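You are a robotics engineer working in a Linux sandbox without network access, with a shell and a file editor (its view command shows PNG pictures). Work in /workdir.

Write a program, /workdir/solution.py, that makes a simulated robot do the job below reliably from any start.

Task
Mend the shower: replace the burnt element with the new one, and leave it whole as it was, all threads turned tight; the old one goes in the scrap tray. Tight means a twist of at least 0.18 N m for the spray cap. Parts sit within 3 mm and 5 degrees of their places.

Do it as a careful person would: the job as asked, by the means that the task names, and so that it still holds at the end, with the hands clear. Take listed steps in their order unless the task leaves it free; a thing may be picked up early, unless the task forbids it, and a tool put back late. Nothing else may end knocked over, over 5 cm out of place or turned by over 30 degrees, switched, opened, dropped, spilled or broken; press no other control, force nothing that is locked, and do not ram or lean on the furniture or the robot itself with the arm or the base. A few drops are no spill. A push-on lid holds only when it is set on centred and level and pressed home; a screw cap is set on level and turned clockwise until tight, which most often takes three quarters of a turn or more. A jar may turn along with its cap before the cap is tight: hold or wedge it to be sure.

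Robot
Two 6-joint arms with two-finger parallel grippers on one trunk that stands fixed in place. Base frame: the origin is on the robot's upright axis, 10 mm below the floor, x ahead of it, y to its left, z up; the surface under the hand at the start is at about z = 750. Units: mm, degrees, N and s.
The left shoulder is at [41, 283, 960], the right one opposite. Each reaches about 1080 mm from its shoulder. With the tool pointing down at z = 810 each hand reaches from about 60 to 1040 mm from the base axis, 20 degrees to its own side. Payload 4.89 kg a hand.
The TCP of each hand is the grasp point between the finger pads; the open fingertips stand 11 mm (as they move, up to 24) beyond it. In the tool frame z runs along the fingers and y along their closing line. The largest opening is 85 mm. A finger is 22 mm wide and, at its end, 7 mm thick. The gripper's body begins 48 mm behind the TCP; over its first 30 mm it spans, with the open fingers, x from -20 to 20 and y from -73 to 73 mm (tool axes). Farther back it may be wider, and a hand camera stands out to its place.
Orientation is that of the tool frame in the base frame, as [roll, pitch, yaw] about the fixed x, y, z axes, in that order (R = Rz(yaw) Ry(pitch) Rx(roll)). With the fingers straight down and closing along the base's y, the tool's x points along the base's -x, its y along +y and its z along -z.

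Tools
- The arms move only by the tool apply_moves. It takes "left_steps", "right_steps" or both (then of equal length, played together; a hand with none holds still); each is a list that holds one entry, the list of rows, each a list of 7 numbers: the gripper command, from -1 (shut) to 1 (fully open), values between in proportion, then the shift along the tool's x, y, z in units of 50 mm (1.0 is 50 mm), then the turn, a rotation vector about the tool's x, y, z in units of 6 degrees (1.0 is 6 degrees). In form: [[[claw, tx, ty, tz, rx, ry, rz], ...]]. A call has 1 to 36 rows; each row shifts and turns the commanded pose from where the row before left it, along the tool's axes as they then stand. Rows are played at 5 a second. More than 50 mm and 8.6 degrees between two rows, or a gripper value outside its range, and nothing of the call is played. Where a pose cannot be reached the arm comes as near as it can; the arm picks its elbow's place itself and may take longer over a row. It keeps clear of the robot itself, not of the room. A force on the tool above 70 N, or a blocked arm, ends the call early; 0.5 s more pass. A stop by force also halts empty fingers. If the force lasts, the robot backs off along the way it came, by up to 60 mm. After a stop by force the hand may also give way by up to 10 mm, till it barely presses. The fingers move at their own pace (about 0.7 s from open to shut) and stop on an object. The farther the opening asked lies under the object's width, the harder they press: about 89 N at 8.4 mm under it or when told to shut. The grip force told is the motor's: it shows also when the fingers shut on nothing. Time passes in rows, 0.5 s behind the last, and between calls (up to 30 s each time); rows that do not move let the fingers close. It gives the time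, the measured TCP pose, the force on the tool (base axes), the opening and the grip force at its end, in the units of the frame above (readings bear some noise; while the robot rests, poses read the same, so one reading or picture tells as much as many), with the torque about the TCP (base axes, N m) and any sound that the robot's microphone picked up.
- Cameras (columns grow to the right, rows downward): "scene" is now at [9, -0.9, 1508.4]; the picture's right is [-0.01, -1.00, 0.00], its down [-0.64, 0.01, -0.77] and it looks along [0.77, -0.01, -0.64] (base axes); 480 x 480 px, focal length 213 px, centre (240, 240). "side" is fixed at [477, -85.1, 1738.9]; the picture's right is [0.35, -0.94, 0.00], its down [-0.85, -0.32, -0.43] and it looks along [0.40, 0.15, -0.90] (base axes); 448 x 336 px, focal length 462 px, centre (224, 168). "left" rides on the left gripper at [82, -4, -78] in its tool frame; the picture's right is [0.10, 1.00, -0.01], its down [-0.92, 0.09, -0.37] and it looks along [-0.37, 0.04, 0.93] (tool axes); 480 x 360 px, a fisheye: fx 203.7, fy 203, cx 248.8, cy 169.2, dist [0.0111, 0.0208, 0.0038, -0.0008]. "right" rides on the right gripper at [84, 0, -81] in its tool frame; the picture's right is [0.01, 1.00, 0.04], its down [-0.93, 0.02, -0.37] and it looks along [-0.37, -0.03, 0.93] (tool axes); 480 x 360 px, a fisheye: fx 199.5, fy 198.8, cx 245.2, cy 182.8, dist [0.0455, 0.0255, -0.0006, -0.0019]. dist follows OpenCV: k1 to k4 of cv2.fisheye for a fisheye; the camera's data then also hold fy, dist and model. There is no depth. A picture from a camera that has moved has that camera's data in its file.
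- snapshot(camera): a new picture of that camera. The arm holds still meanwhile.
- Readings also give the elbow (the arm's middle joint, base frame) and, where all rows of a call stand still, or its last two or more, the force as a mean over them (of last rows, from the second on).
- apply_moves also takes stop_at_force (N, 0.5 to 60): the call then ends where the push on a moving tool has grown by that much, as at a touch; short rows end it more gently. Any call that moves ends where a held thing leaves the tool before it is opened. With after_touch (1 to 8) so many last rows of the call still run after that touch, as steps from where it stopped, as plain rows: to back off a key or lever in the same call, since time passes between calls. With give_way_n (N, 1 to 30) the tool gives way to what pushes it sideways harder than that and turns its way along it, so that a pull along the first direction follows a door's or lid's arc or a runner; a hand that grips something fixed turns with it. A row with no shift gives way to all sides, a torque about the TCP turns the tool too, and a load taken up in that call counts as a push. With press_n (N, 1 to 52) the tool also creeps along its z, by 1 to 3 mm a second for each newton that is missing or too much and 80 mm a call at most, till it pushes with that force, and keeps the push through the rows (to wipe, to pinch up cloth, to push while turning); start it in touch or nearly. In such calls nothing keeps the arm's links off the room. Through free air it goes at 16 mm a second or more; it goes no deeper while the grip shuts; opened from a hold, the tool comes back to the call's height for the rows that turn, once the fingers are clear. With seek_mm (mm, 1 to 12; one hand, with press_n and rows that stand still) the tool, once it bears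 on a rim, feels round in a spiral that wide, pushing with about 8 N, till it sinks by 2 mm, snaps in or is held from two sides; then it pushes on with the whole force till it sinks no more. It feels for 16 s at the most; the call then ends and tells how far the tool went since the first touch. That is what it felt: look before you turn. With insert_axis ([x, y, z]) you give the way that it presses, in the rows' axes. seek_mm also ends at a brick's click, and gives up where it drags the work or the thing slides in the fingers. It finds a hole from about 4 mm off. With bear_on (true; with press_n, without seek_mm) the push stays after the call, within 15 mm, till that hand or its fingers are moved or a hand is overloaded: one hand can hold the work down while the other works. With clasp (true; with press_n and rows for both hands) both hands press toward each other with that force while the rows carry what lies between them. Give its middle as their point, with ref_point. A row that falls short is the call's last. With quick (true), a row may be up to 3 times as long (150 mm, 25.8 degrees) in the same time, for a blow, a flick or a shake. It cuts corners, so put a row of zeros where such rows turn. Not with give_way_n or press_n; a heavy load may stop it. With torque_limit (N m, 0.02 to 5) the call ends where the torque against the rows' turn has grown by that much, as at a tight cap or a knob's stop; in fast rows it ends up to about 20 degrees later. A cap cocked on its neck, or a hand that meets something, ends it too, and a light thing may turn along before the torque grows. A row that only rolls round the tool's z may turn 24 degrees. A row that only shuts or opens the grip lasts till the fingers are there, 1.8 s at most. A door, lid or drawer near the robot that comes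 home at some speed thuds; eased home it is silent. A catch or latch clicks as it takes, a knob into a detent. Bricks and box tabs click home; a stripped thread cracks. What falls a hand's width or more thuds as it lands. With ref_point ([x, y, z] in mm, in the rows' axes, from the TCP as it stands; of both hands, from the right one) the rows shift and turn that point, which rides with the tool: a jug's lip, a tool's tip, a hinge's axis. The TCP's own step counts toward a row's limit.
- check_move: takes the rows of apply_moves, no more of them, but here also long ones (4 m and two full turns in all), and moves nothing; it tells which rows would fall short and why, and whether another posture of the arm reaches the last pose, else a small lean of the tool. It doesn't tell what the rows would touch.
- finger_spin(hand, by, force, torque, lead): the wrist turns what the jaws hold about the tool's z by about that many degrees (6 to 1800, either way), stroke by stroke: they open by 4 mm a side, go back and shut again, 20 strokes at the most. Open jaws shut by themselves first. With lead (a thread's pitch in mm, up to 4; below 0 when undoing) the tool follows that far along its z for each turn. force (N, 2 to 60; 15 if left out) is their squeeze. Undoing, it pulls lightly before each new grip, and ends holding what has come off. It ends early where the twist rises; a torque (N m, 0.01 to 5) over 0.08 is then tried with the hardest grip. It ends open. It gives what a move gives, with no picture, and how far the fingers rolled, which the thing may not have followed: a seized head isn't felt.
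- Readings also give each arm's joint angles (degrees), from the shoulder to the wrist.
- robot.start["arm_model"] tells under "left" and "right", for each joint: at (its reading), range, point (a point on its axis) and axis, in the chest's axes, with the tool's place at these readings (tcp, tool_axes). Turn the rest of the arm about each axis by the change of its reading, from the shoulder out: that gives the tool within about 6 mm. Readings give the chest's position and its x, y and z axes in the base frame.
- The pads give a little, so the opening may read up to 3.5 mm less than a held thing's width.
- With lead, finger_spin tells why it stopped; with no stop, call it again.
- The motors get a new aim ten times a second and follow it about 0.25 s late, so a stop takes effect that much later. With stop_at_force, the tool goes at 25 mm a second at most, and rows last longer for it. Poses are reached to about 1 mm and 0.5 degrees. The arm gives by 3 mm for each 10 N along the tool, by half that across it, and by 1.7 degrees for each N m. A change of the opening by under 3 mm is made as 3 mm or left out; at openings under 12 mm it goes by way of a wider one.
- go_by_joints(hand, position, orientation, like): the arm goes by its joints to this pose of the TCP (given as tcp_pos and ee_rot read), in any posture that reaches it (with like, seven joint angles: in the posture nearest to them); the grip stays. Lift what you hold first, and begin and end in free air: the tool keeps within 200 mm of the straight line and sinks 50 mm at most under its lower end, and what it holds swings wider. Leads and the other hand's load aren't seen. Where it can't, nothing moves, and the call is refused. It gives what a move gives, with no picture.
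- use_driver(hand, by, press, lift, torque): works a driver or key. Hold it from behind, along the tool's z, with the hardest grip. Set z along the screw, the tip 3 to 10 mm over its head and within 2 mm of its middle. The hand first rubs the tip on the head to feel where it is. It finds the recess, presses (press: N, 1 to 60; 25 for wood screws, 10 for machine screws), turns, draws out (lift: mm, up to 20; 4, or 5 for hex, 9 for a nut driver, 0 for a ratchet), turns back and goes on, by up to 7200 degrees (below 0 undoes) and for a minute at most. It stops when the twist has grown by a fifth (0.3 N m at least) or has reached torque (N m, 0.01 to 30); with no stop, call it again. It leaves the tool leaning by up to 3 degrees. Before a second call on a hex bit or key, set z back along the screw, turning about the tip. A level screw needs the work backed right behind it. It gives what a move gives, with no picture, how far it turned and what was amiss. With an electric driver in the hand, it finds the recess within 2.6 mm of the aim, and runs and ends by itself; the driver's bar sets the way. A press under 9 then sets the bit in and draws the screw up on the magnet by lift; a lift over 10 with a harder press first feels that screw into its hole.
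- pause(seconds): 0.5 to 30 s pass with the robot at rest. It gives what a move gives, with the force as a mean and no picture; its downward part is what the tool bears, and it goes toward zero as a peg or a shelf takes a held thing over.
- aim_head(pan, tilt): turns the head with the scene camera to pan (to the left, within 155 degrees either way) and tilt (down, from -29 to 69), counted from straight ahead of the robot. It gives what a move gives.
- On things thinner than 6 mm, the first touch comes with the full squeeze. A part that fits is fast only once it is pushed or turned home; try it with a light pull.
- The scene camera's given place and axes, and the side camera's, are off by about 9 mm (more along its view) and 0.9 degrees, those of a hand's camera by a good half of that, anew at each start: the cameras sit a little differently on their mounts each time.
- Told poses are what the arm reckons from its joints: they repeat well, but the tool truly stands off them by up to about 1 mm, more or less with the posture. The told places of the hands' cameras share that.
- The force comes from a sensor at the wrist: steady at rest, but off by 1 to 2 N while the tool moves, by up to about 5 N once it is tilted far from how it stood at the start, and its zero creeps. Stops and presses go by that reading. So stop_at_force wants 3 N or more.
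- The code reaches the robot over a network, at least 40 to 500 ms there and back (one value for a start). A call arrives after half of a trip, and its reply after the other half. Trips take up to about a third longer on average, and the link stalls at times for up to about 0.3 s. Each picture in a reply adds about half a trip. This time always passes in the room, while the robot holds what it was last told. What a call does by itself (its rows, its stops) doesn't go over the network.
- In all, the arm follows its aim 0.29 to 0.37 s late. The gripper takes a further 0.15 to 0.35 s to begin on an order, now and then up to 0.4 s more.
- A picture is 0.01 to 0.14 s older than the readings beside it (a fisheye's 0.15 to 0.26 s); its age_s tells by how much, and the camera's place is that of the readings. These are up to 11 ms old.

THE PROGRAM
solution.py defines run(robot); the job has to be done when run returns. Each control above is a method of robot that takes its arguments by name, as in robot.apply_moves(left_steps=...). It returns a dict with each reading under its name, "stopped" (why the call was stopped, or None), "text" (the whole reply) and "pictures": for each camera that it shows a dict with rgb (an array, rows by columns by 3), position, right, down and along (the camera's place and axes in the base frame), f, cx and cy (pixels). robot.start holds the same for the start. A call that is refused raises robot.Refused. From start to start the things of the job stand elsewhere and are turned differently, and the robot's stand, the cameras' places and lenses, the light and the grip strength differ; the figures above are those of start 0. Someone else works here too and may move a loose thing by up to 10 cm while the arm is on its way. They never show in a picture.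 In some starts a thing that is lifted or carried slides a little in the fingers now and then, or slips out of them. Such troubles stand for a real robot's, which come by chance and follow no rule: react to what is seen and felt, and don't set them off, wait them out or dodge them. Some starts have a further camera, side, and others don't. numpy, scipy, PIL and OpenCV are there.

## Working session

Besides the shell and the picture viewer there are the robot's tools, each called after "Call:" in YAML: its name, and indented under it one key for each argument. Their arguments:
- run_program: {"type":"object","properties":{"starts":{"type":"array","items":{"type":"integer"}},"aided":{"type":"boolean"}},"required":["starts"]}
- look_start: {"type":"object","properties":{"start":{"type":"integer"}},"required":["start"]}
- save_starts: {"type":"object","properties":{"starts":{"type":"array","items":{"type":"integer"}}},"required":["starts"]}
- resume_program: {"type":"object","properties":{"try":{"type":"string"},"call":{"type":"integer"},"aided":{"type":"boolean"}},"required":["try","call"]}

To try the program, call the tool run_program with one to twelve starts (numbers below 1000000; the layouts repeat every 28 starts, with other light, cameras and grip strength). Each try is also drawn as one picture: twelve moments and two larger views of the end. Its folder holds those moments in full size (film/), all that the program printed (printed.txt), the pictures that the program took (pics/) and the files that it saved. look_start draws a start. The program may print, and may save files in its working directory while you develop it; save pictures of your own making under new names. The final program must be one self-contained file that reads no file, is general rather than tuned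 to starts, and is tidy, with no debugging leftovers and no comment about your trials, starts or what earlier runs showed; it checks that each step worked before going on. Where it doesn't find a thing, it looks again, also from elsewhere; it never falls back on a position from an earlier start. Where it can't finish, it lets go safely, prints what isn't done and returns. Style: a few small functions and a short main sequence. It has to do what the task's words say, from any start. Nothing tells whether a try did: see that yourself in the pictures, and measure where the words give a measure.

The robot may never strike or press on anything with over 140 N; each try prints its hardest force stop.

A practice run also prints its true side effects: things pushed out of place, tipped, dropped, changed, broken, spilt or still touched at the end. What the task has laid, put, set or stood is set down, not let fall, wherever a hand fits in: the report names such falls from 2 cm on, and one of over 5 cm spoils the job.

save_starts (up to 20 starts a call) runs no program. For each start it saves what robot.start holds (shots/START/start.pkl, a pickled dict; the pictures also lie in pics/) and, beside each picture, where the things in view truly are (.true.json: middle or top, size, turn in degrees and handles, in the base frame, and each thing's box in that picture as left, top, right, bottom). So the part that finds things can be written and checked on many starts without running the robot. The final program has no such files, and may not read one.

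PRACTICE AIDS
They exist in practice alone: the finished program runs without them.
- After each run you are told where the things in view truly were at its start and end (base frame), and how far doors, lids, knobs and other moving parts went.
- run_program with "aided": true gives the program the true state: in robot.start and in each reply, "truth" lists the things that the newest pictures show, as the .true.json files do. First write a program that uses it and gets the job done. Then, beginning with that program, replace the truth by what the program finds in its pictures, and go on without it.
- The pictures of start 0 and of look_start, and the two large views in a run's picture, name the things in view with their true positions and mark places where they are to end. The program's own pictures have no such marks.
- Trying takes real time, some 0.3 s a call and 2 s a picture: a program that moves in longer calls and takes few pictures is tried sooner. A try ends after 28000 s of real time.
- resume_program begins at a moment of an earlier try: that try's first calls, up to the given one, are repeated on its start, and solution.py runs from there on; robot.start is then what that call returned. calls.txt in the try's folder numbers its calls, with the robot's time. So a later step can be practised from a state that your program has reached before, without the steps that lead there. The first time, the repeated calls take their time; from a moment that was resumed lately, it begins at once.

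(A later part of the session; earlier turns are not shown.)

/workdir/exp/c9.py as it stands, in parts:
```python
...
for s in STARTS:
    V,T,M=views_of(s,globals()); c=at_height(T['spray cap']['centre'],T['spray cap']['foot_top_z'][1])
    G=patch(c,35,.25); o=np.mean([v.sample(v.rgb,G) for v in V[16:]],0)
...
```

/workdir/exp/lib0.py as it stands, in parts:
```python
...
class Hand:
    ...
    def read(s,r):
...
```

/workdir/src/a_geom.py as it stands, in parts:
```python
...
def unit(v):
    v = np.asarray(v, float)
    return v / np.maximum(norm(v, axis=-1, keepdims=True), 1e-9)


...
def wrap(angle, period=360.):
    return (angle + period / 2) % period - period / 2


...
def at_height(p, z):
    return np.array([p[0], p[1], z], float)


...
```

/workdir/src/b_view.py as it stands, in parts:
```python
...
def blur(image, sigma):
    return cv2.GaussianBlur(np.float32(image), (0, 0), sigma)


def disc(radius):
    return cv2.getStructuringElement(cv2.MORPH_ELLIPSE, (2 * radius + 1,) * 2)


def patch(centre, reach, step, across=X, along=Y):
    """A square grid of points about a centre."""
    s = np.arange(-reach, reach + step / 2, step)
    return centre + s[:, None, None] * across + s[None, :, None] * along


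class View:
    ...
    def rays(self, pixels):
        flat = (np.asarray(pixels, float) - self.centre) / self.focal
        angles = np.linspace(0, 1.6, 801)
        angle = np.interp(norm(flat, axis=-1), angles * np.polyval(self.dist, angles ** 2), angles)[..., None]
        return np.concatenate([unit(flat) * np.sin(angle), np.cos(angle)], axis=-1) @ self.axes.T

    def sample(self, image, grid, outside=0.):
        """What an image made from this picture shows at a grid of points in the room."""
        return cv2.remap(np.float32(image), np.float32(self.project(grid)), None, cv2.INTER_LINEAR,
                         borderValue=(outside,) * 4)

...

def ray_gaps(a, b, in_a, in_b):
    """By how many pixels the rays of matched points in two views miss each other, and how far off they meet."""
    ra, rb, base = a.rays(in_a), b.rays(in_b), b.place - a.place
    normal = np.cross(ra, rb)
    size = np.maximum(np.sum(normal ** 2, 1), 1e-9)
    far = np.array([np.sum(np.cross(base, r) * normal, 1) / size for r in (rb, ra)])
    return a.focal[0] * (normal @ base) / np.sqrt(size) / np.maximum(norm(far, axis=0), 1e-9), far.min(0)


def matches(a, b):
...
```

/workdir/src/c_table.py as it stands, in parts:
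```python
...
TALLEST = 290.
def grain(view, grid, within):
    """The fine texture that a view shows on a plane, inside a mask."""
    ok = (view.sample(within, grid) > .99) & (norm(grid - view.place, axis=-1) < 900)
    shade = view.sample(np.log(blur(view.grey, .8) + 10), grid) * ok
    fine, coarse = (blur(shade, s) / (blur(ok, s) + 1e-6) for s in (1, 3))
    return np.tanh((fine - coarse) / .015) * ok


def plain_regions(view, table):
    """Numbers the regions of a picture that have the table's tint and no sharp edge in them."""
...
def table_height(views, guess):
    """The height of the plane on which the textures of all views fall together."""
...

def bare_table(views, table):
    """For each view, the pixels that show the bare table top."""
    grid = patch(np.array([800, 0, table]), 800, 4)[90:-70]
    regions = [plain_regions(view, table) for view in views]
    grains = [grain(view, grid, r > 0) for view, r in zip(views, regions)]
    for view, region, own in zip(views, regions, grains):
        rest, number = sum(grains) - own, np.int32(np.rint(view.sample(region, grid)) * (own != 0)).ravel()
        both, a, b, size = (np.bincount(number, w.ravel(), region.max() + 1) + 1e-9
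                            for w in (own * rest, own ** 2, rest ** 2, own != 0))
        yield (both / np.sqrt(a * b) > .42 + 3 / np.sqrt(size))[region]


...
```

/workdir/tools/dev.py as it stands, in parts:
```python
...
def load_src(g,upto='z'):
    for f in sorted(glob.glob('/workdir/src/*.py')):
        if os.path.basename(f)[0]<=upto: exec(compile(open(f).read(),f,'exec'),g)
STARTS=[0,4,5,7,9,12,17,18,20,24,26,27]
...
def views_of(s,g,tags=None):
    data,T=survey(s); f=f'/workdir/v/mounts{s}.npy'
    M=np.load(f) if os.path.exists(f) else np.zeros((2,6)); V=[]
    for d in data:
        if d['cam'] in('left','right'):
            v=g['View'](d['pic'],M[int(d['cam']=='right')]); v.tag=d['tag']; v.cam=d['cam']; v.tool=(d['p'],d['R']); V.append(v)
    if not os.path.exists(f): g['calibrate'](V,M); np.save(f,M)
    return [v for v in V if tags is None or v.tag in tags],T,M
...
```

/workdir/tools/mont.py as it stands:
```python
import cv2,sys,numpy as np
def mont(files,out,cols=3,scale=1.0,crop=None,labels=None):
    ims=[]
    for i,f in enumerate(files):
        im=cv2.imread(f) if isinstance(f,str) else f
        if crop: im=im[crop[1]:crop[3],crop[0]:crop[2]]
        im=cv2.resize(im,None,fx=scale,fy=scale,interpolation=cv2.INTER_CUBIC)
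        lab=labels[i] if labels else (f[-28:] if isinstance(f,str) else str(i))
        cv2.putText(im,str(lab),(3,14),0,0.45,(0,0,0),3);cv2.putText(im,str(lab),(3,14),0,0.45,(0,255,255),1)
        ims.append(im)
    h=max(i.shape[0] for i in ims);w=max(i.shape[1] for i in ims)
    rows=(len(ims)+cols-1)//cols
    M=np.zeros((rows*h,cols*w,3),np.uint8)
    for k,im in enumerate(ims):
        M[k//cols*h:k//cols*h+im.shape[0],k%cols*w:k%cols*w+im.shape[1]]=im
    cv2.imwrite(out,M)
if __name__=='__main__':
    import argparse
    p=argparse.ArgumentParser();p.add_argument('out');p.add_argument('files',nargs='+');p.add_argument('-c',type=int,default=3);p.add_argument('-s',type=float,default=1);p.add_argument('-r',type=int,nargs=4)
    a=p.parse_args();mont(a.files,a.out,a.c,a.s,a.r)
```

View /workdir/v/a.png

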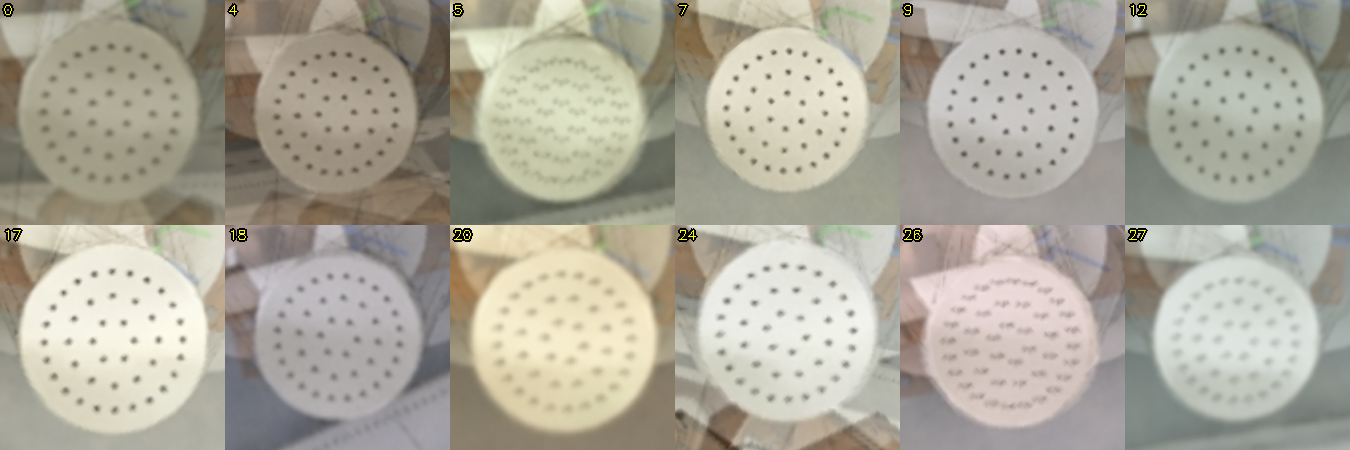

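```bash
cd /workdir; cat > exp/c10.py <<'E'
import sys; sys.path.insert(0,'tools')
from dev import *
load_src(globals(),'c')
def capz(V,c):
    D=[np.log(blur(v.grey,2.5)+5)-np.log(blur(v.grey,.8)+5) for v in V]
    f=lambda dz:(np.mean([v.sample(d,patch(c+dz*Z,16,.4)) for v,d in zip(V,D)],0)**2).mean()
    dz=max(np.arange(-6,6,.2),key=f); G=patch(c+dz*Z,35,.25); d=np.mean([v.sample(d,G) for v,d in zip(V,D)],0)
    pk=(d==ndimage.maximum_filter(d,13))&(d>.04)&(norm(G-c,axis=-1)<23.5); return (G[pk]-c).mean(0)
for s in STARTS:
    V,T,M=views_of(s,globals()); c=at_height(T['spray cap']['centre'],T['spray cap']['foot_top_z'][1])
    for v in V: v.f0=v.focal.copy(); v.c0=v.centre.copy(); v.d0=v.dist.copy()
    pairs=[matches(a,b) for a,b in itertools.combinations(V,2) if norm(a.place-b.place)>20]; pairs=[p for p in pairs if len(p[2])>=8]
    o=[]
    for use in ([0,0,0,0],[1,0,0,0],[1,1,1,0],[1,1,1,1]):
        def err(x):
            M[:]=x[:12].reshape(2,6)
            for v in V:
                e=x[12:].reshape(2,4)[int(v.cam=='right')]*use; v.focal=v.f0*(1+e[0]/200); v.centre=v.c0+e[1:3]; v.dist=v.d0+[0,0,0,e[3]/200,0]
            return np.concatenate([ray_gaps(*p)[0]/.3 for p in pairs]+list(M/np.repeat([5,.5],3))+[x[12:]])
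        r=least_squares(err,np.r_[M.ravel(),np.zeros(8)],loss='cauchy',max_nfev=15); err(r.x)
        o.append('%s %.0f'%(np.round(capz(V[16:],c),1),r.cost))
    print(s,*o,np.round(r.x[12:],1),sep='\t')
E
python3 exp/c10.py
```

```text
0	[-0.5 -0.8  1.2] 1653	[-0.4 -0.8  1.2] 1652	[-0.4 -1.   1.4] 1648	[-0.4 -1.   1.2] 1647	[ 0.1 -1.  -0.3  0.2  0.   0.1 -0.2  0.1]
4	[-0.2 -0.3  1. ] 1817	[-0.2 -0.3  1. ] 1816	[-0.2 -0.2  1. ] 1814	[-0.2 -0.2  1.2] 1813	[ 0.1  1.   0.1 -0.2  0.1 -0.5  0.2  0.1]
5	[ 0.5 -0.3  3.6] 1929	[ 0.6 -0.3  3.6] 1925	[ 0.5 -0.2  3.2] 1919	[ 0.6 -0.3  3. ] 1910	[-0.3  0.2 -1.   0.6 -0.6  0.2 -1.1  0.3]
7	[-0.1 -0.3 -0.4] 1841	[-0.1 -0.3 -0.4] 1840	[-0.1 -0.4 -0.8] 1838	[-0.1 -0.4 -0.8] 1837	[-0.3 -0.3 -0.4  0.1 -0.  -0.  -0.8  0. ]
9	[0.2 0.1 0.6] 1814	[0.3 0.1 0.6] 1812	[0.2 0.3 0.6] 1805	[0.2 0.3 0.6] 1805	[ 0.2  0.6  1.  -0.   0.4  0.8 -0.2 -0. ]
12	[ 0.6 -0.4  0.2] 2111	[ 0.7 -0.3  0.2] 2102	[ 0.7 -0.3  0.4] 2100	[ 0.7 -0.3  0.2] 2092	[ 0.1 -0.1 -0.   0.5 -0.1 -0.5 -0.2  0.2]
17	[0.5 0.5 1. ] 1818	[0.6 0.4 0.8] 1818	[0.6 0.2 0.8] 1814	[0.6 0.2 0.8] 1814	[ 0.   0.  -0.2  0.1 -0.1 -0.8  0.  -0.1]
18	[-0.4  0.4  0.6] 2272	[-0.4  0.4  1. ] 2265	[-0.5  0.2  1.2] 2246	[-0.4  0.2  1. ] 2245	[ 0.8 -1.5 -0.4 -0.3  0.3 -2.7  0.5 -0. ]
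20	[0.2 0.7 2. ] 1736	[0.2 0.7 2. ] 1731	[0.2 0.6 2. ] 1729	[0.2 0.6 2. ] 1728	[-0.2 -0.1 -0.8  0.  -0.6 -0.2 -0.1  0.2]
24	[-0.8 -0.3 -1.2] 1694	[-0.7 -0.3 -1. ] 1690	[-0.8 -0.4 -1.2] 1687	[-0.8 -0.4 -1.2] 1686	[ 0.2 -0.1 -0.   0.4  0.3 -0.4 -0.6 -0. ]
26	[ 0.3 -0.4  3. ] 1863	[ 0.3 -0.4  2.6] 1854	[ 0.3 -0.5  2.8] 1848	[ 0.3 -0.5  2.8] 1844	[-0.8 -1.   0.4  0.4 -0.7 -0.9 -0.8  0.3]
27	[-0.1 -0.4  1.6] 1562	[-0.2 -0.4  2. ] 1555	[-0.1 -0.3  2.2] 1549	[-0.1 -0.3  2.2] 1548	[ 0.2 -0.2 -0.   0.7  0.5  0.6  1.2 -0.2]
```

```bash
cd /workdir; python3 - <<'E'
s=open('src/b_view.py').read()
i=s.index('def ray_gaps')
s=s[:i]+'''def crossings(a, b, in_a, in_b):
    """Where the rays of matched points in two views meet, how far off, and by how many pixels they miss."""
    ra, rb, base = a.rays(in_a), b.rays(in_b), b.place - a.place
    normal = np.cross(ra, rb)
    size = np.maximum(np.sum(normal ** 2, 1), 1e-9)
    far = np.array([np.sum(np.cross(base, r) * normal, 1) / size for r in (rb, ra)])
    miss = a.focal[0] * (normal @ base) / np.sqrt(size) / np.maximum(norm(far, axis=0), 1e-9)
    return a.place + far[0][:, None] * ra, far.min(0), miss


def matches(a, b):
    (in_a, code_a), (in_b, code_b) = a.features, b.features
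    unlike = 1 - code_a @ code_b.T
    best, two = unlike.argmin(1), np.partition(unlike, 1, axis=1)
    sure = (unlike.argmin(0)[best] == np.arange(len(best))) & (two[:, 0] < .6 * two[:, 1])
    in_a, in_b = in_a[sure], in_b[best[sure]]
    _, far, miss = crossings(a, b, in_a, in_b)
    sound = (far > 60) & (far < 2000) & (abs(miss) < 4 + 2000 / np.maximum(far, 1))
    return a, b, in_a[sound], in_b[sound]


def calibrate(views, mounts):
    """Corrects the seats of both hand cameras so that their pictures agree; gives the points that they share."""
    pairs = [matches(a, b) for a, b in itertools.combinations(views, 2) if norm(a.place - b.place) > 40]
    pairs = [pair for pair in pairs if len(pair[2]) >= 8]

    def errors(x):
        mounts[:] = x.reshape(2, 6)
        return np.concatenate([crossings(*pair)[2] / .3 for pair in pairs] + list(mounts / np.repeat([5, .5], 3)))

    for tolerance in (5, 1):
        errors(least_squares(errors, mounts.flatten(), loss='cauchy', f_scale=tolerance, max_nfev=12).x)
    return np.concatenate([points[abs(miss) < 1] for points, _, miss in (crossings(*pair) for pair in pairs)])
'''
open('src/b_view.py','w').write(s)
s=open('src/c_table.py').read()
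i=s.index('def bare_table')
s=s[:i]+'''def largest(mask):
    blobs = ndimage.label(mask)[0]
    return mask & (blobs == np.bincount(blobs.ravel(), mask.ravel()).argmax())


def hull(mask):
    return cv2.fillConvexPoly(np.zeros(mask.shape, np.uint8), cv2.convexHull(cv2.findNonZero(np.uint8(mask))), 1) > 0


def bare_table(views, grid):
    """For each view, where on the table's plane it sees the bare top: plain, and grained as in the others."""
    regions = [plain_regions(view, grid[0, 0, 2]) for view in views]
    grains = [grain(view, grid, r > 0) for view, r in zip(views, regions)]
    for view, region, own in zip(views, regions, grains):
        rest, number = sum(grains) - own, np.int32(np.rint(view.sample(region, grid)) * (own != 0))
        terms = own * rest, own ** 2, rest ** 2, own != 0
        both, a, b, size = (np.bincount(number.ravel(), t.ravel())[number] + 1e-9 for t in terms)
        whole = both / np.sqrt(a * b) > .42 + 3 / np.sqrt(size)
        both, a, b, size = (blur(t, LS) + 1e-9 for t in terms)
        yield ndimage.binary_opening(whole & (both / np.sqrt(a * b) > LT), disc(3))


def colours(view, grid):
    """Where on a plane a view shows wood, and where the tray's red."""
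    hue, depth, _ = cv2.split(cv2.cvtColor(view.sample(view.rgb, grid) / view.white, cv2.COLOR_RGB2HSV))
    vivid = (depth > .33) & (view.sample(view.lit, grid) > .5)
    return vivid & (abs(hue - 31) < 13), vivid & (abs(wrap(hue - 3)) < 15)


def slope_of_leaflet(points, table):
    """The plane (normal, offset) of the leaflet's leaning front, and the points on it."""
    points = points[(abs(points[:, 2] - table - 160) < 130) & (points[:, 0] < 1400)]
    trio = points[np.random.default_rng(0).integers(len(points), size=(3, 500))]
    normals = unit(np.cross(trio[1] - trio[0], trio[2] - trio[0]))
    near = (abs(points @ normals.T - np.sum(normals * trio[0], 1)) < 5) & (abs(abs(normals[:, 2]) - .35) < .2)
    on = points[near[:, near.sum(0).argmax()]]
    normal = np.linalg.svd(on - on.mean(0), full_matrices=False)[2][2]
    return normal * np.sign(normal[2]), on


class Relief:
    """A height map of the table: whatever no picture sees the top, the board or the tray through is solid."""

    def __init__(self, views, points, table):
        grid = patch(np.array([800, 0, table]), 800, 4)[75:-75]
        self.cells = patch(np.array([800, 0, table]), 800, 10)[30:-30]
        layers = np.array([self.cells + h * Z for h in np.arange(0, TALLEST, 10)])
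        lit = np.array([view.sample(view.lit & (view.grey < 250), grid) for view in views])
        paint = np.array([colours(view, grid) for view in views])
        self.wood, self.red = paint.sum(0) > .35 * lit.sum(0) + .5
        bares = np.array(list(bare_table(views, grid)))
        top = hull(largest(ndimage.binary_opening(bares.sum(0) > 1, disc(3))))
        low = paint & [ndimage.binary_dilation(m & top, disc(6)) for m in (self.wood, self.red)]
        through, onto_low, seen = sum(self.shadow(view, np.dstack(marks), grid, layers)
                                      for view, *marks in zip(views, bares, low.any(1), lit * top)).transpose(3, 0, 1, 2)
        through[4:] += onto_low[4:]
        solid = through < np.clip(.2 * seen, .9, 1.9)
        normal, on = slope_of_leaflet(points, table)
        along = unit(np.cross(normal, Z))
        ends = np.percentile(on @ along, [1, 99]) + [-40, 40]
        ahead = (layers - on.mean(0)) @ normal
        solid &= ~((ahead > 8) & (ahead[0] < 30) & (self.cells @ along > ends[0]) & (self.cells @ along < ends[1]))
        self.inland = cv2.resize(4 * ndimage.distance_transform_edt(top), self.cells.shape[1::-1])
        layer = foot = ndimage.binary_dilation(solid[0] & (self.inland > 30))
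        self.height = np.zeros(layer.shape)
        for k in range(len(solid)):
            layer = solid[k] & foot & ndimage.binary_dilation(layer)
            self.height[layer] = 10 * k + 10
        self.frac = through[0] / (seen[0] + 1e-6)

    @staticmethod
    def shadow(view, image, grid, points):
        """What an image of the table's plane holds behind the points, as seen from a view."""
        eye, corner = view.place, grid[0, 0]
        behind = eye + (points - eye) * (corner[2] - eye[2]) / (points[..., 2:] - eye[2])
        where = np.float32((behind - corner)[..., 1::-1] / 4)
        return np.array([cv2.remap(np.float32(image), w, None, cv2.INTER_LINEAR) for w in where])
'''
open('src/c_table.py','w').write(s)
E
cat > exp/c7.py <<'E'
import sys; sys.path.insert(0,'tools')
from dev import *
LS,LT=4,.3
load_src(globals(),'c')
ims=[]
for s in STARTS:
    V,T,M=views_of(s,globals(),('start','survey')); t0=time.time(); P=calibrate(V,M)
    z=table_height(V,745.); t1=time.time()
    for v in V:
        mid=patch(np.array([750,0,z]),240,8,X,2*Y); v.white=np.median(v.sample(v.rgb,mid)[v.sample(v.lit,mid)>.99],0)
    r=Relief(V,P,z)
    im=cv2.applyColorMap(np.uint8(r.height*.85),cv2.COLORMAP_TURBO);  im[r.height==0]=np.uint8(255*(1-r.frac.clip(0,1)))[r.height==0][:,None]; im[r.inland<1]=0
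    im=cv2.resize(im,None,fx=3,fy=3,interpolation=0); o=[]
    for n,t in T.items():
        if 'centre' not in t: continue
        c=np.array(t['centre']); px=(c[:2]-r.cells[0,0,:2])/10*3+1
        B=cv2.boxPoints(((px[0],px[1]),(t['size'][0]*.3,t['size'][1]*.3),t['yaw']))[:,::-1]; cv2.polylines(im,[np.int32(B)],True,(255,0,255),1)
        near=norm(r.cells[...,:2]-c[:2],axis=-1)<min(t['size'][:2])/2
        if near.any() and t['size'][2]>70: o.append('%s %d/%d..%d'%(n[:9],t['foot_top_z'][1]-z,r.height[near].min(),r.height[near].max()))
    print(s,'dz %.1f'%(z-T['leaflet']['foot_top_z'][0]),'%.1f %.1fs'%(t1-t0,time.time()-t1),o)
    ims.append(im[::-1,::-1].copy())
mont(ims,'v/a.png',3,1,None,STARTS)
E
python3 exp/c7.py
```

```text
0 dz -1.0 3.6 1.3s ['hair crea 152/170..280', 'citric ac 91/50..150', 'leaflet 263/30..290', 'cotton pa 186/200..250']
4 dz 0.5 3.6 1.1s ['spray bot 269/270..290', 'hair crea 150/160..270', 'leaflet 283/30..290', 'glued pip 109/150..170']
5 dz 1.5 3.6 1.1s ['citric ac 88/100..170', 'hand torc 165/190..290', 'leaflet 278/30..290']
7 dz 0.5 3.9 1.2s ['citric ac 90/80..140', 'leaflet 245/30..290']
9 dz 0.0 3.8 1.2s ['tallow tu 191/200..290', 'cotton pa 185/200..230', 'leaflet 245/30..290']
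12 dz -1.0 3.9 1.2s ['hand soap 256/200..290', 'leaflet 268/30..290']
17 dz 0.0 4.0 1.2s ['citric ac 91/0..0', 'cotton pa 185/210..290', 'leaflet 254/30..290']
18 dz 2.0 4.1 1.2s ['leaflet 282/30..290', 'tallow tu 189/290..290']
20 dz 0.5 3.8 1.2s ['dish soap 194/180..230', 'cotton pa 184/190..240', 'citric ac 89/110..250', 'leaflet 252/40..290']
24 dz 1.5 3.7 1.1s ['hand torc 165/180..210', 'cotton pa 183/190..210', 'leaflet 282/30..290']
26 dz 0.0 3.8 1.2s ['dish soap 195/170..240', 'hair crea 151/170..290', 'tallow tu 191/200..290', 'leaflet 284/30..290']
27 dz -1.0 3.8 1.2s ['leaflet 272/20..290', 'cotton pa 186/290..290']
```

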